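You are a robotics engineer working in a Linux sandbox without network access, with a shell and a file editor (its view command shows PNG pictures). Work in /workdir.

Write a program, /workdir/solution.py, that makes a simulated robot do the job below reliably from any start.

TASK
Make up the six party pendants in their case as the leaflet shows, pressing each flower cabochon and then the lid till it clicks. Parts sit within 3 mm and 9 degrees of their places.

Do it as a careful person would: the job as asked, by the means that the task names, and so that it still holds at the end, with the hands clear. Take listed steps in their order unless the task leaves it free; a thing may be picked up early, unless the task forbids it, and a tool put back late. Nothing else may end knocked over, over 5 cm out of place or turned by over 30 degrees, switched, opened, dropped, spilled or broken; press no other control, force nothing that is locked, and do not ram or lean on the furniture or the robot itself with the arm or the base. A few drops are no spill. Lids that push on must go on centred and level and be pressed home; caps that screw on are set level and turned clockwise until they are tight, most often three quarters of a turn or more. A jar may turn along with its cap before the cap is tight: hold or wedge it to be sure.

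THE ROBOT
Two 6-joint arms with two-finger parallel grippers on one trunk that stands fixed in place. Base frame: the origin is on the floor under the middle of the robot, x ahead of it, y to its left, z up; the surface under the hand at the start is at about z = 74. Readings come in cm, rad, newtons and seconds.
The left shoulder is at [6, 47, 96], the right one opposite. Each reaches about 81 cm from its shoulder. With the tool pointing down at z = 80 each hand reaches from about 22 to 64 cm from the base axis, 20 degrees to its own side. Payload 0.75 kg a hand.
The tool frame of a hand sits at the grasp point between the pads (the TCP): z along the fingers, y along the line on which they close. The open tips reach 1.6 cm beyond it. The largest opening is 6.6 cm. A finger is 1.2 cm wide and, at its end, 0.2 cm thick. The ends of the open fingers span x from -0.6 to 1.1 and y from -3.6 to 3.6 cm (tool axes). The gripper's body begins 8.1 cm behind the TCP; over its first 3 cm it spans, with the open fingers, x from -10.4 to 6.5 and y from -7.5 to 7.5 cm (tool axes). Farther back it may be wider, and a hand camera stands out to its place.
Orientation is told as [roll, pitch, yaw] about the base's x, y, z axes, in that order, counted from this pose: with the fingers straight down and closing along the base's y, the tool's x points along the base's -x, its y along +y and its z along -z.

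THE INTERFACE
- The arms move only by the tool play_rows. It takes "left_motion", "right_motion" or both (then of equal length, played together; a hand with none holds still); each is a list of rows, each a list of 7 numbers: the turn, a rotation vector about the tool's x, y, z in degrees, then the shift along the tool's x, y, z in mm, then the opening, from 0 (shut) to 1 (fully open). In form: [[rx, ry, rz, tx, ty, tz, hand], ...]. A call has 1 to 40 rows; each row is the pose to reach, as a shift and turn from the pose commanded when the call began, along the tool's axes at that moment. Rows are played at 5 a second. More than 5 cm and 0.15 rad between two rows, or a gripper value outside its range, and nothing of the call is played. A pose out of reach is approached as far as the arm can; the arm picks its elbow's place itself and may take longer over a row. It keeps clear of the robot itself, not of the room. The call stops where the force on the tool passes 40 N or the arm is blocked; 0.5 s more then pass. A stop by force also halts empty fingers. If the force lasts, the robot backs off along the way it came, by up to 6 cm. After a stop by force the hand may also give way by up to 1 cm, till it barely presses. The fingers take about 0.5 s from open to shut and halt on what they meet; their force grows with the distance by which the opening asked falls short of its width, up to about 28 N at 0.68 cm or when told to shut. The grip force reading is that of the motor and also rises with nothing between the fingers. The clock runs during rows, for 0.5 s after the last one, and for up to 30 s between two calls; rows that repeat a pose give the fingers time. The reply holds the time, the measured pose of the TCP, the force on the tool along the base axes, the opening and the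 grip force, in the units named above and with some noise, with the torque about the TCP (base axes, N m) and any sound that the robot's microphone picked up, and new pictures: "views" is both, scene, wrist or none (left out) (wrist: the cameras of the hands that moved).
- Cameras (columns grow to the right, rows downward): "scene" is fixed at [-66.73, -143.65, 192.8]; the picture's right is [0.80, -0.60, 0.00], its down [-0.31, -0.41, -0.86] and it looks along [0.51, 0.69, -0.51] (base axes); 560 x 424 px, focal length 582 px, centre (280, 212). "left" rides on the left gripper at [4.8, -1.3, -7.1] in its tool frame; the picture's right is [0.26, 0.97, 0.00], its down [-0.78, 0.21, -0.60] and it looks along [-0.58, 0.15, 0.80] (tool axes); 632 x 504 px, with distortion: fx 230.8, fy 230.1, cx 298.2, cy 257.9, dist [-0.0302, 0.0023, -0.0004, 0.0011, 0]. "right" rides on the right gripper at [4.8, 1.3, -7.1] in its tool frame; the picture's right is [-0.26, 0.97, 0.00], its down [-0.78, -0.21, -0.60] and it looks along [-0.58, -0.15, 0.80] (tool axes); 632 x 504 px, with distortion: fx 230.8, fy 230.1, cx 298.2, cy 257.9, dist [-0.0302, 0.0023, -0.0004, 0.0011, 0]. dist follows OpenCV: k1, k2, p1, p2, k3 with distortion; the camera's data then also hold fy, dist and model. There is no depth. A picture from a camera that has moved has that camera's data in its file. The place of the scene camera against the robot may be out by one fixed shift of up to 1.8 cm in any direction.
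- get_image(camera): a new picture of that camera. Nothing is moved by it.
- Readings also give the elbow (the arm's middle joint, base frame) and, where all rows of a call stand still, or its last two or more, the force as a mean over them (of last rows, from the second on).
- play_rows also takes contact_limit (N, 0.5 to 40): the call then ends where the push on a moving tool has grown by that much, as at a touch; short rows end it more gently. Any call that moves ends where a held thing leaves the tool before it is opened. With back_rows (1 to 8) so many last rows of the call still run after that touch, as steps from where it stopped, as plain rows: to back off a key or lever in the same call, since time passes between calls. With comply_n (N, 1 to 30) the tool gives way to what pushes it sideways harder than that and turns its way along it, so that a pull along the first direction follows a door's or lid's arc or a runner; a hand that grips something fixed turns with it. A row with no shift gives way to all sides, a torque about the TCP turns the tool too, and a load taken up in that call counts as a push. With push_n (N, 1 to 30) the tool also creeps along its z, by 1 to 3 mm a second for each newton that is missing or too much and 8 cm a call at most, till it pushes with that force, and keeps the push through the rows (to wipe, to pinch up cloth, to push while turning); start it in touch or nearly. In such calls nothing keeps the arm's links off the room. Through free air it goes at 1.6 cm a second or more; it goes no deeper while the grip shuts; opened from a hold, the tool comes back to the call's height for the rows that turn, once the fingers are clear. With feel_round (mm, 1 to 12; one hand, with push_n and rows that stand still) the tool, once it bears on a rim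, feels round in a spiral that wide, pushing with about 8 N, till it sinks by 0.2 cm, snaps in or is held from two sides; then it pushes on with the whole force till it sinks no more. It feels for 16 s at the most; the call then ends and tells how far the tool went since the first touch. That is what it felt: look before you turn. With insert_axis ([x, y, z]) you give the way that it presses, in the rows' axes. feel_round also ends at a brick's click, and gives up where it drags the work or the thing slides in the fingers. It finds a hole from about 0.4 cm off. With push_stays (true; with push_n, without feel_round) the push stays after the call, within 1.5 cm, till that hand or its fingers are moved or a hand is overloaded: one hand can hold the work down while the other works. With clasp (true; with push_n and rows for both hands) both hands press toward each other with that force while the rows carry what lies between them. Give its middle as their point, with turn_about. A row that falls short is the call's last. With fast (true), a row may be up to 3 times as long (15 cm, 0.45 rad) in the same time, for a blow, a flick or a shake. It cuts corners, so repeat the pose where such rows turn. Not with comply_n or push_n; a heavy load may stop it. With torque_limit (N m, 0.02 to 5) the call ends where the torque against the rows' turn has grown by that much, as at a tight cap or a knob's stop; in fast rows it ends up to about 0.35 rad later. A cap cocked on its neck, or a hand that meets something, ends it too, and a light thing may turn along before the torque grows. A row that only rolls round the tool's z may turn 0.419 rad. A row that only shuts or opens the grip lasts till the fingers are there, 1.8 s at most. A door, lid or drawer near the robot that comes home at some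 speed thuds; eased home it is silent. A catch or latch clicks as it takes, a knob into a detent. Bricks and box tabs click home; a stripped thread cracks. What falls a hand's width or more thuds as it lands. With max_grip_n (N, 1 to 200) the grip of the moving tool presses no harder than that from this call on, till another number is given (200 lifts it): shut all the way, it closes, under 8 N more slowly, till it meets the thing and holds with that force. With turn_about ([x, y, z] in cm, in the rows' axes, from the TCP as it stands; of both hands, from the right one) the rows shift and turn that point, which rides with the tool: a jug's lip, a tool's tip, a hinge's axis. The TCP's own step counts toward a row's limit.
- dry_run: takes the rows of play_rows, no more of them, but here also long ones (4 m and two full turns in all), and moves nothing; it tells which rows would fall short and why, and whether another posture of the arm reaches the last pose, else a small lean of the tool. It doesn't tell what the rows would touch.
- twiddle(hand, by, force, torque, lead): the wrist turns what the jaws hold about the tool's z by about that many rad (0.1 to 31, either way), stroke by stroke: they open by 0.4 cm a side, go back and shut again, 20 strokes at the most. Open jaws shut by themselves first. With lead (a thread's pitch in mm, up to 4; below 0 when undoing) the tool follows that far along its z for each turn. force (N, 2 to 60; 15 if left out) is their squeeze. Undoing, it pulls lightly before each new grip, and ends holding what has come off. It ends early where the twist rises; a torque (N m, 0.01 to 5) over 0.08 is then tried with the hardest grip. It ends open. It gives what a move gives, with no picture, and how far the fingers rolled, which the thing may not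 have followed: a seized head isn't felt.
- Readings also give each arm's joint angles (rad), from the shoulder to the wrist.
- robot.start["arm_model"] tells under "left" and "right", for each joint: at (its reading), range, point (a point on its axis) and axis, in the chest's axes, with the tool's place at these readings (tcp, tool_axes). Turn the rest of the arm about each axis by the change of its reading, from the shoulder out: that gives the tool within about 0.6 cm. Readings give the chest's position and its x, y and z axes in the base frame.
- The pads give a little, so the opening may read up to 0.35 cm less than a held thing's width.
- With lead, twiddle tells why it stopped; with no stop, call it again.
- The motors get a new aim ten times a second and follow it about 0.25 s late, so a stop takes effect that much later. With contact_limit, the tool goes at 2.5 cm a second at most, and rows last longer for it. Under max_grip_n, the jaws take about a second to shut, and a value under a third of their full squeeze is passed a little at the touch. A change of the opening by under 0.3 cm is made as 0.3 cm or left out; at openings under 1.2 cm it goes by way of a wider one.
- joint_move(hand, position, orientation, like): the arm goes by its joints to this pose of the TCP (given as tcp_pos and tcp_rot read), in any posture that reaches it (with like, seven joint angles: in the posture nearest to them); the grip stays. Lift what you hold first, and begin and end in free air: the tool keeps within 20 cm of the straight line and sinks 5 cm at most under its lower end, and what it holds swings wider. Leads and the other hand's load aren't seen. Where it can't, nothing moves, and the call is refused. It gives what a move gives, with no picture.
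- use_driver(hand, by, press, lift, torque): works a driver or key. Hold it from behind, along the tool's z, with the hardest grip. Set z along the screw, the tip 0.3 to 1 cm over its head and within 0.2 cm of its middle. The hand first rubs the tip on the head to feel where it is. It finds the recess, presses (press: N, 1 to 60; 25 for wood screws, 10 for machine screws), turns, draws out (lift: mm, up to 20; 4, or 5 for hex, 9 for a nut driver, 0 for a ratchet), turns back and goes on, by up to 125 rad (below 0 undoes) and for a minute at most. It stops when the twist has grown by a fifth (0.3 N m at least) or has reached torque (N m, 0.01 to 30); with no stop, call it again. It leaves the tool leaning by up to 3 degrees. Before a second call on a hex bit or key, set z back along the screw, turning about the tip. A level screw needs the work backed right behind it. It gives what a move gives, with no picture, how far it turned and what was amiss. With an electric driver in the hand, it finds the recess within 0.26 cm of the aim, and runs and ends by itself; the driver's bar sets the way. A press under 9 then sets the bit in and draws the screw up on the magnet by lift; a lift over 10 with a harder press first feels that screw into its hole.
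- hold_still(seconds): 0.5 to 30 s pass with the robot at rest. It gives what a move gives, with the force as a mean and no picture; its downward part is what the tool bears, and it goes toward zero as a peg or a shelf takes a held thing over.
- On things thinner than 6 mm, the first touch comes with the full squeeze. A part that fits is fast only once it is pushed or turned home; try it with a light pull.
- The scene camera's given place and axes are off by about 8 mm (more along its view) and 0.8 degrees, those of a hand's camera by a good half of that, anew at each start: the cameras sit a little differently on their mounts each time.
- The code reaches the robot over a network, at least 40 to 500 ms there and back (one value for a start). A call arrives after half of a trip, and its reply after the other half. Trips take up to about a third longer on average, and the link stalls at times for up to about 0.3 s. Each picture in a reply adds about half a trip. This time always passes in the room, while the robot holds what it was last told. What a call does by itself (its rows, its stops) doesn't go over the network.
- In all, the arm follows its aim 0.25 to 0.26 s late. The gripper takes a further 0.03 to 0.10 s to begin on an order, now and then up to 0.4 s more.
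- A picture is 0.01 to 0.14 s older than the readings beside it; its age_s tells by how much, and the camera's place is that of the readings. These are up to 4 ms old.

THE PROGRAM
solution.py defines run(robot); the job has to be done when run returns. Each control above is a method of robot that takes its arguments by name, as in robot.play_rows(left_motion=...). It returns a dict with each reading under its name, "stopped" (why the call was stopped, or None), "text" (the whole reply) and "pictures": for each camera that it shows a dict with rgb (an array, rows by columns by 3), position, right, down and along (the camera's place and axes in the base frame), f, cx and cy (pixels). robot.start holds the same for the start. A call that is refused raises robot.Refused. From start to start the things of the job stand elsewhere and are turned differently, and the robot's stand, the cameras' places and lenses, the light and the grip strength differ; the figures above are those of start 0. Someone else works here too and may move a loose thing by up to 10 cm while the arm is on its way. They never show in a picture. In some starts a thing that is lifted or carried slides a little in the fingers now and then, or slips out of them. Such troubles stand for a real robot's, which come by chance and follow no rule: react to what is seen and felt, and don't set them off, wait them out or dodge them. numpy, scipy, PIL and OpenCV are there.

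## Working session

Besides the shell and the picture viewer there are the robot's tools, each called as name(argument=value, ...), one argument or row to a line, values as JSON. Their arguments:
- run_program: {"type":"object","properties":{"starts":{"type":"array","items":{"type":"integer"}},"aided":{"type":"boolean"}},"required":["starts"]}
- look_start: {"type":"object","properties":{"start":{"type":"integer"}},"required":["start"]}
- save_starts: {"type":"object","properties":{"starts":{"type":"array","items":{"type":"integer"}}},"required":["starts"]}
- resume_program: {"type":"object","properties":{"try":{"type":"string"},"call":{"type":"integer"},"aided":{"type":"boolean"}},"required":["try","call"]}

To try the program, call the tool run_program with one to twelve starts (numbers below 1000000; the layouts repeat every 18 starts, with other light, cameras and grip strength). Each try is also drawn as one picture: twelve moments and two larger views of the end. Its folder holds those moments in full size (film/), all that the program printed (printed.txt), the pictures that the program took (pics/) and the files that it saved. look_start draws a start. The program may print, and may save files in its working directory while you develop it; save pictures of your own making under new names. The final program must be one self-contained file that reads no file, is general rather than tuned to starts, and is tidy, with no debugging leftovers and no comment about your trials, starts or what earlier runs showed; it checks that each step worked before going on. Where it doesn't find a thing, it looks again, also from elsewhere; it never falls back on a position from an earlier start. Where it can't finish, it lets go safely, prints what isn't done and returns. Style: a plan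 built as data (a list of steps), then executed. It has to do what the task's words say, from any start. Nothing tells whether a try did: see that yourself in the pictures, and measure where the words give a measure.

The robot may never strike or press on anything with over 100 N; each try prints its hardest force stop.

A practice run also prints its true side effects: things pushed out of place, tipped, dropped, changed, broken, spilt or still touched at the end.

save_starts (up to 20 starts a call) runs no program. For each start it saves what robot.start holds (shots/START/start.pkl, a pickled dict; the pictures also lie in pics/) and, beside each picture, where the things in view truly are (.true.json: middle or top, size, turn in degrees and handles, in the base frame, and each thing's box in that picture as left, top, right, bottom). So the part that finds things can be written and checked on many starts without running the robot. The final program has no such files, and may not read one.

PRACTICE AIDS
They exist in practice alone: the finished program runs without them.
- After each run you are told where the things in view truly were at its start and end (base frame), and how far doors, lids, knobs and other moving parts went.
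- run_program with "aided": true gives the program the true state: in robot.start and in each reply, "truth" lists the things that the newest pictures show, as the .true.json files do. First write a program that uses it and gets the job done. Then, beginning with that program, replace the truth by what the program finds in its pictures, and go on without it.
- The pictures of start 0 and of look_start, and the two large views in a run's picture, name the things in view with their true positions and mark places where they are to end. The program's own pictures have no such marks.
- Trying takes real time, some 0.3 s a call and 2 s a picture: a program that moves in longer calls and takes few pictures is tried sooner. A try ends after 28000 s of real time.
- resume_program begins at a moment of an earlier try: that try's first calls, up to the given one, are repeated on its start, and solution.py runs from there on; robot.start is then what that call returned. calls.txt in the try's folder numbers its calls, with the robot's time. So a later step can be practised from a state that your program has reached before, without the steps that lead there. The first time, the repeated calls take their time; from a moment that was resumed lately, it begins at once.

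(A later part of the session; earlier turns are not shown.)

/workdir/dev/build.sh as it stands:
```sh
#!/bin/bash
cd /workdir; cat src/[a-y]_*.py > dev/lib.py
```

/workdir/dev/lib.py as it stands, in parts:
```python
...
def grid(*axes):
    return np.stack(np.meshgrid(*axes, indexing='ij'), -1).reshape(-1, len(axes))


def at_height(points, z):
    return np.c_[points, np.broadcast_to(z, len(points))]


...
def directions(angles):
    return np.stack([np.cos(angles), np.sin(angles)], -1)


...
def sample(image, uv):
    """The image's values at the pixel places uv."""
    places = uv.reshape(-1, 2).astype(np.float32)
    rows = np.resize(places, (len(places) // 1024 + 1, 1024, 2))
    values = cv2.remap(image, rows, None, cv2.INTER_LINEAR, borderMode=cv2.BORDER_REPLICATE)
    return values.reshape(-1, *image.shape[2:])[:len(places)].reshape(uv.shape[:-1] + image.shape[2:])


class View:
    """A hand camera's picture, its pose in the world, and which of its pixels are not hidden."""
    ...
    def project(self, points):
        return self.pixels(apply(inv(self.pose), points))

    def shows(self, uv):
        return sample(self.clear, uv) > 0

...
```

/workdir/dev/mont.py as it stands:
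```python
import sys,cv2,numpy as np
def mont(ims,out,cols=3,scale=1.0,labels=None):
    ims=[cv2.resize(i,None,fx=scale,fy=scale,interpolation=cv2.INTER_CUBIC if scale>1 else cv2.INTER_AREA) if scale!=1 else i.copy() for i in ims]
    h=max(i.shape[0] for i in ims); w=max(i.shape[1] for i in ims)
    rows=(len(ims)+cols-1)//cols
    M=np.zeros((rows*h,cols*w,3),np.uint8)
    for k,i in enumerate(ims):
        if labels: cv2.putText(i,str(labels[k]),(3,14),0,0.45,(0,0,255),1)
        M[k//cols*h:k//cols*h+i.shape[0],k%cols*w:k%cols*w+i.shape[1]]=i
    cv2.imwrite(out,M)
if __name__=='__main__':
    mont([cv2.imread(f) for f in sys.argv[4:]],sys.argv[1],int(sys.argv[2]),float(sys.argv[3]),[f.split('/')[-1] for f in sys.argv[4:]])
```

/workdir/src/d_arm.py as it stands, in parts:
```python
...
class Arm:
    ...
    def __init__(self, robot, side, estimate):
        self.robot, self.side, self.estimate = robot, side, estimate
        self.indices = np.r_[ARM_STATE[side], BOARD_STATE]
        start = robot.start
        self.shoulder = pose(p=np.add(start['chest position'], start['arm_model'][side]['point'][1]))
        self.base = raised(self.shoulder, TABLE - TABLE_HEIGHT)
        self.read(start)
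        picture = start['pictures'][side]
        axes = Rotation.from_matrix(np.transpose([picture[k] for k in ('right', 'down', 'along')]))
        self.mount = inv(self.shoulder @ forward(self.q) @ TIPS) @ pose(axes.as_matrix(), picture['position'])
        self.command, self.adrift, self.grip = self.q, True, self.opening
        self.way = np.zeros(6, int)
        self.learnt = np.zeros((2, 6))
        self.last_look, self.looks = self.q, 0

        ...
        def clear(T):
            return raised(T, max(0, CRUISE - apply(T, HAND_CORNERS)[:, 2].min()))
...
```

run_program(
  starts=[4,10,11,15,32,26],
  aided=true,
)

```text
start 4: the program crashed; ended at 2 s after 2 calls; force stops 0; side effects: none; picture: runs/015_start4/film.png
truly, at the start (base frame, cm): round pendant setting middle [56.5, 14.5, 75.5], turned 5.0 degrees; square pendant setting middle [33.2, 25.2, 75.5], turned 107.0 degrees; teardrop pendant setting middle [28.7, 16.8, 75.5], turned 166.0 degrees; hexagon pendant setting middle [44.8, 36.5, 75.5], turned 164.0 degrees; oval pendant setting middle [26.1, 5.8, 74.4], turned 176.0 degrees; triangle pendant setting middle [51.5, 34.2, 75.5], turned 19.0 degrees; red flower cabochon middle [32.3, -29.7, 75.7], turned -167.0 degrees; yellow flower cabochon middle [31.2, -34.5, 74.6], turned 179.0 degrees; blue flower cabochon middle [28.7, -19.1, 75.7], turned -6.0 degrees; pink flower cabochon middle [55.2, -14.6, 75.7], turned -62.0 degrees; purple flower cabochon middle [45.3, -30.7, 75.3], turned -165.0 degrees; green flower cabochon middle [58.8, -24.8, 75.6], turned 116.0 degrees; clear pendant case lid middle [36.0, 4.0, 76.2], turned -90.0 degrees; teal project board middle [43.5, 4.0, 74.5], turned -90.0 degrees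; long pendant case middle [47.0, 4.0, 75.8], turned -90.0 degrees
truly, at the end (base frame, cm): round pendant setting middle [56.5, 14.5, 75.5], turned 5.0 degrees; square pendant setting middle [33.2, 25.2, 75.5], turned 107.0 degrees; teardrop pendant setting middle [28.7, 16.8, 75.5], turned 166.0 degrees; hexagon pendant setting middle [44.8, 36.5, 75.5], turned 164.0 degrees; oval pendant setting middle [26.1, 5.8, 74.4], turned 176.0 degrees; triangle pendant setting middle [51.5, 34.2, 75.5], turned 19.0 degrees; red flower cabochon middle [32.3, -29.7, 75.7], turned -167.0 degrees; yellow flower cabochon middle [31.2, -34.5, 74.6], turned 179.0 degrees; blue flower cabochon middle [28.7, -19.1, 75.7], turned -6.0 degrees; pink flower cabochon middle [55.2, -14.6, 75.7], turned -62.0 degrees; purple flower cabochon middle [45.3, -30.7, 75.3], turned -165.0 degrees; green flower cabochon middle [58.8, -24.8, 75.6], turned 116.0 degrees; clear pendant case lid middle [36.0, 4.0, 76.2], turned -90.0 degrees; teal project board middle [43.5, 4.0, 74.5], turned -90.0 degrees; long pendant case middle [47.0, 4.0, 75.8], turned -90.0 degrees
Traceback (most recent call last):
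  File "solution.py", line 14, in run
    S.calibrate();rng=np.random.default_rng(0)
    ~~~~~~~~~~~^^
  File "/workdir/dev/lib.py", line 852, in calibrate
    wide = arm.picture(), arm.opening
           ~~~~~~~~~~~^^
  File "/workdir/dev/lib.py", line 681, in picture
    self.play([self.command], rest=0, views='wrist')
    ~~~~~~~~~^^^^^^^^^^^^^^^^^^^^^^^^^^^^^^^^^^^^^^^
  File "/workdir/dev/lib.py", line 597, in play
    self.read(self.robot.play_rows(**{self.side + '_motion': np.array(rows).tolist()}, **options))
              ~~~~~~~~~~~~~~~~~~~~^^^^^^^^^^^^^^^^^^^^^^^^^^^^^^^^^^^^^^^^^^^^^^^^^^^^^^^^^^^^^^^
Refused: 1.0015151515151517 is not a number from 0 to 1

start 10: the program ran to its end; ended at 243 s after 109 calls; force stops 0; side effects: none; picture: runs/015_start10/film.png
truly, at the start (base frame, cm): round pendant setting middle [48.1, 42.4, 75.5], turned 128.0 degrees; square pendant setting middle [34.3, 29.7, 75.5], turned -89.0 degrees; teardrop pendant setting middle [62.0, 17.1, 75.5], turned -43.0 degrees; hexagon pendant setting middle [60.6, 28.9, 75.5], turned -177.0 degrees; oval pendant setting middle [39.7, 36.5, 75.5], turned -78.0 degrees; triangle pendant setting middle [53.2, 32.3, 75.5], turned 12.0 degrees; red flower cabochon middle [36.9, -29.2, 74.6], turned 155.0 degrees; yellow flower cabochon middle [36.2, -16.3, 75.7], turned 4.0 degrees; blue flower cabochon middle [51.4, -11.5, 75.7], turned -70.0 degrees; pink flower cabochon middle [32.8, 11.7, 75.2], turned -67.0 degrees; purple flower cabochon middle [51.4, -28.9, 74.6], turned -25.0 degrees; green flower cabochon middle [64.8, -8.7, 74.9], turned -148.0 degrees; clear pendant case lid middle [41.0, 9.0, 76.2], turned -90.0 degrees; teal project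 board middle [48.5, 9.0, 74.5], turned -90.0 degrees; long pendant case middle [52.0, 9.0, 75.8], turned -90.0 degrees
truly, at the end (base frame, cm): round pendant setting middle [48.1, 42.4, 75.5], turned 128.0 degrees; square pendant setting middle [34.3, 29.7, 75.5], turned -89.0 degrees; teardrop pendant setting middle [62.0, 17.1, 75.5], turned -43.0 degrees; hexagon pendant setting middle [60.6, 28.9, 75.5], turned -177.0 degrees; oval pendant setting middle [39.7, 36.5, 75.5], turned -78.0 degrees; triangle pendant setting middle [53.2, 32.3, 75.5], turned 12.0 degrees; red flower cabochon middle [36.9, -29.2, 74.6], turned 155.0 degrees; yellow flower cabochon middle [36.2, -16.3, 75.7], turned 4.0 degrees; pink flower cabochon middle [32.8, 11.7, 75.2], turned -67.0 degrees; purple flower cabochon middle [51.4, -28.9, 74.6], turned -25.0 degrees; green flower cabochon middle [64.8, -8.7, 74.9], turned -148.0 degrees; clear pendant case lid middle [41.0, 9.0, 76.2], turned -90.0 degrees; teal project board middle [48.5, 9.0, 74.5], turned -90.0 degrees; long pendant case middle [52.0, 9.0, 75.8], turned -90.0 degrees

start 11: the program ran to its end; ended at 244 s after 115 calls; force stops 0; side effects: none; picture: runs/015_start11/film.png
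truly, at the start (base frame, cm): round pendant setting middle [54.7, 20.8, 75.5], turned -2.0 degrees; square pendant setting middle [59.3, 30.3, 75.1], turned -67.0 degrees; teardrop pendant setting middle [36.2, 39.2, 75.1], turned -172.0 degrees; hexagon pendant setting middle [51.0, 33.7, 75.5], turned 108.0 degrees; oval pendant setting middle [27.8, 1.5, 75.2], turned 86.0 degrees; triangle pendant setting middle [60.1, 16.6, 74.9], turned -72.0 degrees; red flower cabochon middle [53.4, -35.0, 74.6], turned 144.0 degrees; yellow flower cabochon middle [33.0, -24.6, 75.7], turned 81.0 degrees; blue flower cabochon middle [57.9, -23.6, 75.7], turned -45.0 degrees; pink flower cabochon middle [54.7, -17.4, 75.7], turned -52.0 degrees; purple flower cabochon middle [37.1, -27.4, 75.7], turned -178.0 degrees; green flower cabochon middle [26.5, -15.9, 74.6], turned 166.0 degrees; clear pendant case lid middle [36.0, 4.0, 76.2], turned -90.0 degrees; long pendant case middle [47.0, 4.0, 75.8], turned -90.0 degrees; teal project board middle [43.5, 4.0, 74.5], turned -90.0 degrees
truly, at the end (base frame, cm): round pendant setting middle [53.3, 27.9, 75.5], turned 0.0 degrees; square pendant setting middle [59.3, 30.3, 75.1], turned -67.0 degrees; teardrop pendant setting middle [36.2, 39.2, 75.1], turned -172.0 degrees; hexagon pendant setting middle [51.0, 33.7, 75.5], turned 108.0 degrees; oval pendant setting middle [27.8, 1.5, 75.2], turned 86.0 degrees; triangle pendant setting middle [60.1, 16.6, 74.9], turned -72.0 degrees; red flower cabochon middle [53.4, -35.0, 74.6], turned 144.0 degrees; yellow flower cabochon middle [33.0, -24.6, 75.7], turned 81.0 degrees; blue flower cabochon middle [57.9, -23.6, 75.7], turned -45.0 degrees; pink flower cabochon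 middle [54.7, -17.4, 75.7], turned -52.0 degrees; purple flower cabochon middle [37.1, -27.4, 75.7], turned -178.0 degrees; green flower cabochon middle [26.5, -15.9, 74.6], turned 166.0 degrees; clear pendant case lid middle [36.0, 4.0, 76.2], turned -90.0 degrees

start 15: the program ran to its end; ended at 262 s after 115 calls; force stops 0; side effects: none; picture: runs/015_start15/film.png
truly, at the start (base frame, cm): round pendant setting middle [46.4, 37.4, 75.5], turned -110.0 degrees; square pendant setting middle [37.7, 34.8, 75.5], turned -83.0 degrees; teardrop pendant setting middle [53.3, 26.1, 75.5], turned 21.0 degrees; hexagon pendant setting middle [56.2, 8.9, 75.5], turned 141.0 degrees; oval pendant setting middle [59.8, 26.4, 75.0], turned 43.0 degrees; triangle pendant setting middle [33.7, 26.7, 75.5], turned -83.0 degrees; red flower cabochon middle [37.5, -34.2, 74.6], turned 169.0 degrees; yellow flower cabochon middle [50.9, -34.1, 74.6], turned -78.0 degrees; blue flower cabochon middle [56.0, 0.2, 75.7], turned 106.0 degrees; pink flower cabochon middle [28.0, -11.0, 75.4], turned 95.0 degrees; purple flower cabochon middle [30.6, -19.3, 75.7], turned 62.0 degrees; green flower cabochon middle [56.2, -8.5, 75.7], turned 57.0 degrees; clear pendant case lid middle [36.0, 4.0, 76.2], turned -90.0 degrees; teal project board middle [43.5, 4.0, 74.5], turned -90.0 degrees; long pendant case middle [47.0, 4.0, 75.8], turned -90.0 degrees
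truly, at the end (base frame, cm): round pendant setting middle [46.4, 37.4, 75.5], turned -110.0 degrees; square pendant setting middle [37.7, 34.8, 75.5], turned -83.0 degrees; teardrop pendant setting middle [53.3, 26.1, 75.5], turned 21.0 degrees; hexagon pendant setting middle [55.2, 18.3, 75.5], turned 158.0 degrees; oval pendant setting middle [59.8, 26.4, 75.0], turned 43.0 degrees; triangle pendant setting middle [33.7, 26.7, 75.5], turned -83.0 degrees; red flower cabochon middle [37.5, -34.2, 74.6], turned 169.0 degrees; yellow flower cabochon middle [50.9, -34.1, 74.6], turned -78.0 degrees; blue flower cabochon middle [56.0, 0.2, 75.7], turned 106.0 degrees; pink flower cabochon middle [28.0, -11.0, 75.4], turned 95.0 degrees; purple flower cabochon middle [30.6, -19.3, 75.7], turned 62.0 degrees; green flower cabochon middle [56.2, -8.5, 75.7], turned 57.0 degrees; clear pendant case lid middle [36.0, 4.0, 76.2], turned -90.0 degrees

start 32: the program ran to its end; ended at 241 s after 113 calls; force stops 0; side effects: none; picture: runs/015_start32/film.png
truly, at the start (base frame, cm): round pendant setting middle [51.9, 33.4, 75.5], turned -78.0 degrees; square pendant setting middle [27.0, 11.8, 74.9], turned -95.0 degrees; teardrop pendant setting middle [54.0, 7.2, 75.5], turned -101.0 degrees; hexagon pendant setting middle [42.5, 38.9, 75.1], turned -3.0 degrees; oval pendant setting middle [32.0, 30.2, 75.5], turned -65.0 degrees; triangle pendant setting middle [29.7, 39.2, 74.8], turned -65.0 degrees; red flower cabochon middle [52.5, -34.3, 74.6], turned 149.0 degrees; yellow flower cabochon middle [52.1, -19.4, 75.7], turned -149.0 degrees; blue flower cabochon middle [52.6, 12.6, 75.7], turned -5.0 degrees; pink flower cabochon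 middle [57.9, -18.3, 75.7], turned 85.0 degrees; purple flower cabochon middle [39.3, -26.8, 75.7], turned -160.0 degrees; green flower cabochon middle [27.2, -28.5, 74.9], turned 81.0 degrees; clear pendant case lid middle [36.0, 4.0, 76.2], turned -90.0 degrees; teal project board middle [43.5, 4.0, 74.5], turned -90.0 degrees; long pendant case middle [47.0, 4.0, 75.8], turned -90.0 degrees
truly, at the end (base frame, cm): round pendant setting middle [51.9, 33.4, 75.5], turned -78.0 degrees; square pendant setting middle [27.0, 11.8, 74.9], turned -95.0 degrees; teardrop pendant setting middle [54.0, 7.2, 75.5], turned -101.0 degrees; hexagon pendant setting middle [42.5, 38.9, 75.1], turned -3.0 degrees; oval pendant setting middle [32.0, 30.2, 75.5], turned -65.0 degrees; triangle pendant setting middle [29.7, 39.2, 74.8], turned -65.0 degrees; red flower cabochon middle [52.5, -34.3, 74.6], turned 149.0 degrees; yellow flower cabochon middle [52.1, -19.4, 75.7], turned -149.0 degrees; blue flower cabochon middle [52.6, 12.6, 75.7], turned -5.0 degrees; pink flower cabochon middle [57.9, -18.3, 75.7], turned 85.0 degrees; purple flower cabochon middle [39.3, -26.8, 75.7], turned -160.0 degrees; green flower cabochon middle [27.2, -28.5, 74.9], turned 81.0 degrees; clear pendant case lid middle [36.0, 4.0, 76.2], turned -90.0 degrees

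start 26: the program ran to its end; ended at 230 s after 119 calls; force stops 0; side effects: none; picture: runs/015_start26/film.png
truly, at the start (base frame, cm): round pendant setting middle [58.9, 39.2, 75.0], turned -155.0 degrees; square pendant setting middle [55.7, 15.9, 75.5], turned -41.0 degrees; teardrop pendant setting middle [48.3, 30.3, 75.5], turned 89.0 degrees; hexagon pendant setting middle [55.6, 23.0, 75.5], turned 91.0 degrees; oval pendant setting middle [29.1, 39.6, 74.4], turned -68.0 degrees; triangle pendant setting middle [48.8, 36.3, 75.5], turned -64.0 degrees; red flower cabochon middle [37.2, -33.7, 74.6], turned -3.0 degrees; yellow flower cabochon middle [47.8, -28.9, 75.7], turned 21.0 degrees; blue flower cabochon middle [53.1, 2.2, 75.7], turned 85.0 degrees; pink flower cabochon middle [53.4, 8.3, 75.7], turned 37.0 degrees; purple flower cabochon middle [36.8, -27.0, 75.7], turned 165.0 degrees; green flower cabochon middle [57.7, -23.8, 75.7], turned -63.0 degrees; clear pendant case lid middle [37.4, -3.7, 76.2], turned -94.0 degrees; teal project board middle [43.5, 4.0, 74.5], turned -90.0 degrees; long pendant case middle [47.0, 4.0, 75.8], turned -90.0 degrees
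truly, at the end (base frame, cm): round pendant setting middle [58.9, 39.2, 75.0], turned -155.0 degrees; square pendant setting middle [55.7, 15.9, 75.5], turned -41.0 degrees; teardrop pendant setting middle [48.3, 30.3, 75.5], turned 89.0 degrees; hexagon pendant setting middle [55.6, 23.0, 75.5], turned 91.0 degrees; oval pendant setting middle [29.1, 39.6, 74.4], turned -68.0 degrees; triangle pendant setting middle [48.8, 36.3, 75.5], turned -64.0 degrees; red flower cabochon middle [37.2, -33.7, 74.6], turned -3.0 degrees; yellow flower cabochon middle [47.8, -28.9, 75.7], turned 21.0 degrees; blue flower cabochon middle [53.1, 2.2, 75.7], turned 85.0 degrees; pink flower cabochon middle [53.4, 8.3, 75.7], turned 37.0 degrees; purple flower cabochon middle [36.8, -27.0, 75.7], turned 165.0 degrees; green flower cabochon middle [57.7, -23.8, 75.7], turned -63.0 degrees; clear pendant case lid middle [37.4, -3.7, 76.2], turned -94.0 degrees
```

```bash
cd /workdir; sed -i 's/self.command, self.adrift, self.grip = self.q, True, self.opening/self.command, self.adrift, self.grip = self.q, True, FULL_OPENING/' src/d_arm.py; dev/build.sh
cat > dev/data.py <<'E'
import sys,pickle,importlib
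sys.path.insert(0,'/workdir/dev')
from lib import *
from mont import mont
np.set_printoptions(precision=2,suppress=True,linewidth=170)
RUNS=['015_start10','015_start11','015_start15','015_start32','015_start26']
def load(r):
    D=pickle.load(open(f'/workdir/runs/{r}/data.pkl','rb'))
    for d in D['views']:
        v=View(d['pic']);v.pose=d['pose'];v.clear=np.unpackbits(d['clear']).reshape(v.clear.shape);d['v']=v
    return D
def where(t,truth): return np.array(t['centre'])-truth['teal project board']['centre']-(0,0,.55)
def crop(v,p,h=50,k=1):
    u,w=v.project(p[None])[0].astype(int);im=cv2.copyMakeBorder(np.clip(v.rgb,0,255).astype(np.uint8),200,200,200,200,0)
    return im[w+200-h:w+200+h,u+200-h:u+200+h,::-1].copy()
E
python3 - <<'E'
import sys;sys.path.insert(0,'/workdir/dev')
from data import *
ims=[];L=[]
for r in RUNS:
    D=load(r)
    for d in D['views']:
        if d['tag'] in D['truth']:
            t=D['truth'][d['tag']]
            if t['tilt'] or(t['centre'][2]<75 and 'sett' in d['tag']): ims.append(crop(d['v'],where(t,D['truth']),45));L.append(r[-2:]+' %d'%t['tilt'])
mont(ims,'pics/a.png',10,1.7,L)
E
```

```text
(no output)
```

View /workdir/pics/a.png

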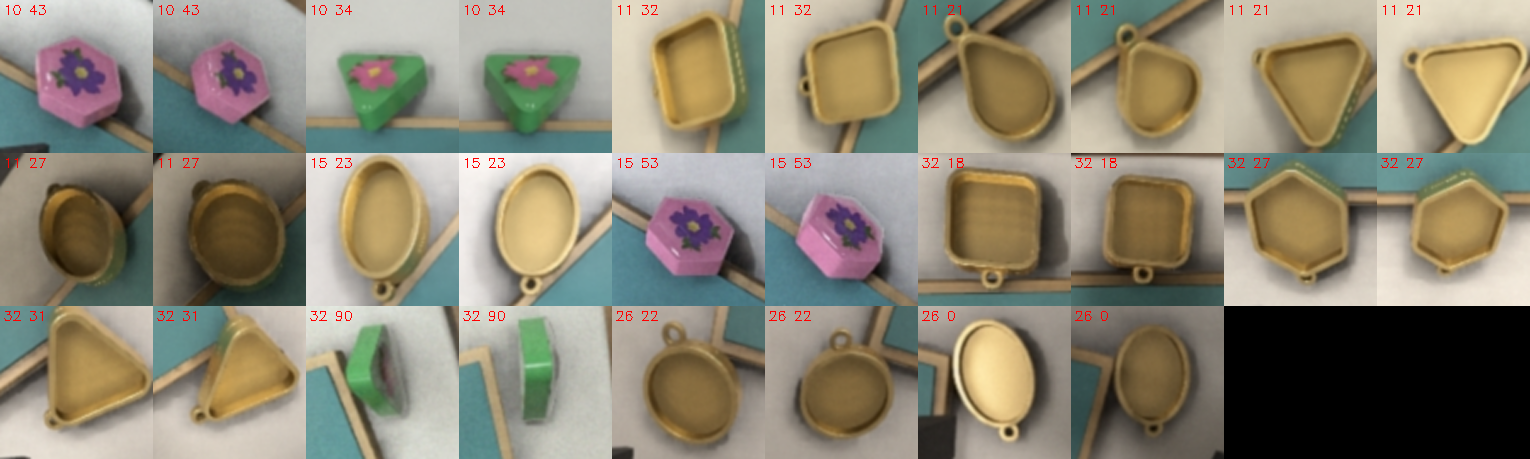

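```bash
cd /workdir; cat > dev/p1.py <<'E'
from data import *
def chroma(rgb):
    l=np.log(rgb+8);return np.stack([l[...,0]-l[...,1],l[...,2]-l[...,1]],-1)
P=grid(np.arange(-18.,24),np.arange(-44.,45));out=(abs(P)-BOARD_HALF).max(1)
if __name__=='__main__':
  for r in RUNS:
    D=load(r)
    for side in('left','right'):
        rows=[]
        for d in D['views']:
            if d['side']!=side: continue
            v=d['v'];uv=v.project(at_height(P,np.where(out<0,0,TABLE)));sh=v.shows(uv);c=chroma(sample(v.rgb,uv))
            rows.append(np.r_[np.median(c[sh&(out<-1)],0),np.median(c[sh&(out>2)],0)])
        rows=np.array(rows);print(r,side,np.nanmedian(rows,0),np.nanstd(rows,0),np.nanmedian(rows[:,:2]-rows[:,2:],0))
    for d in D['views'][::1]:
        if d['tag'] in D['truth'] and r==RUNS[1]:
            v=d['v'];p=where(D['truth'][d['tag']],D['truth']);print(d['tag'][:12],np.median(chroma(sample(v.rgb,v.project(p+at_height(directions(ANGLES[::10]),.3)))),0),end=';')
E
cd dev; python3 p1.py 2>/dev/null
```

```text
015_start10 left [-0.38  0.02 -0.01 -0.02] [0.04 0.   0.   0.01] [-0.37  0.04]
015_start10 right [-0.39  0.02 -0.   -0.02] [0.01 0.   0.   0.01] [-0.39  0.04]
015_start11 left [-0.33 -0.06  0.04 -0.11] [0.01 0.   0.   0.01] [-0.38  0.04]
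015_start11 right [-0.31 -0.07  0.06 -0.11] [0.03 0.   0.   0.  ] [-0.37  0.04]
round pendan [-0.36 -0.07];round pendan [ 0.19 -0.52];square penda [ 0.19 -0.55];square penda [ 0.17 -0.5 ];teardrop pen [ 0.19 -0.49];teardrop pen [ 0.18 -0.5 ];hexagon pend [ 0.   -0.28];hexagon pend [ 0.15 -0.43];triangle pen [ 0.17 -0.5 ];triangle pen [ 0.14 -0.43];oval pendant [ 0.26 -0.69];oval pendant [ 0.24 -0.6 ];red flower c [ 0.65 -0.06];red flower c [ 0.72 -0.07];yellow flowe [ 0.18 -0.92];yellow flowe [ 0.18 -1.06];blue flower  [-0.33  0.28];blue flower  [-0.27  0.23];pink flower  [0.47 0.1 ];pink flower  [0.44 0.07];purple flowe [0.43 0.54];purple flowe [0.33 0.39];green flower [-0.28 -0.47];green flower [-0.02 -0.22];015_start15 left [-0.36  0.03  0.01 -0.02] [0.02 0.   0.   0.  ] [-0.38  0.05]
015_start15 right [-0.39  0.07 -0.    0.02] [0.01 0.   0.   0.  ] [-0.39  0.05]
015_start32 left [-0.33 -0.01  0.04 -0.06] [0.03 0.   0.01 0.01] [-0.37  0.05]
015_start32 right [-0.38 -0.   -0.01 -0.04] [0.01 0.   0.01 0.  ] [-0.37  0.04]
015_start26 left [-0.33 -0.02  0.05 -0.07] [0.02 0.   0.   0.  ] [-0.38  0.05]
015_start26 right [-0.37  0.04  0.01 -0.01] [0.02 0.   0.   0.  ] [-0.38  0.05]
```

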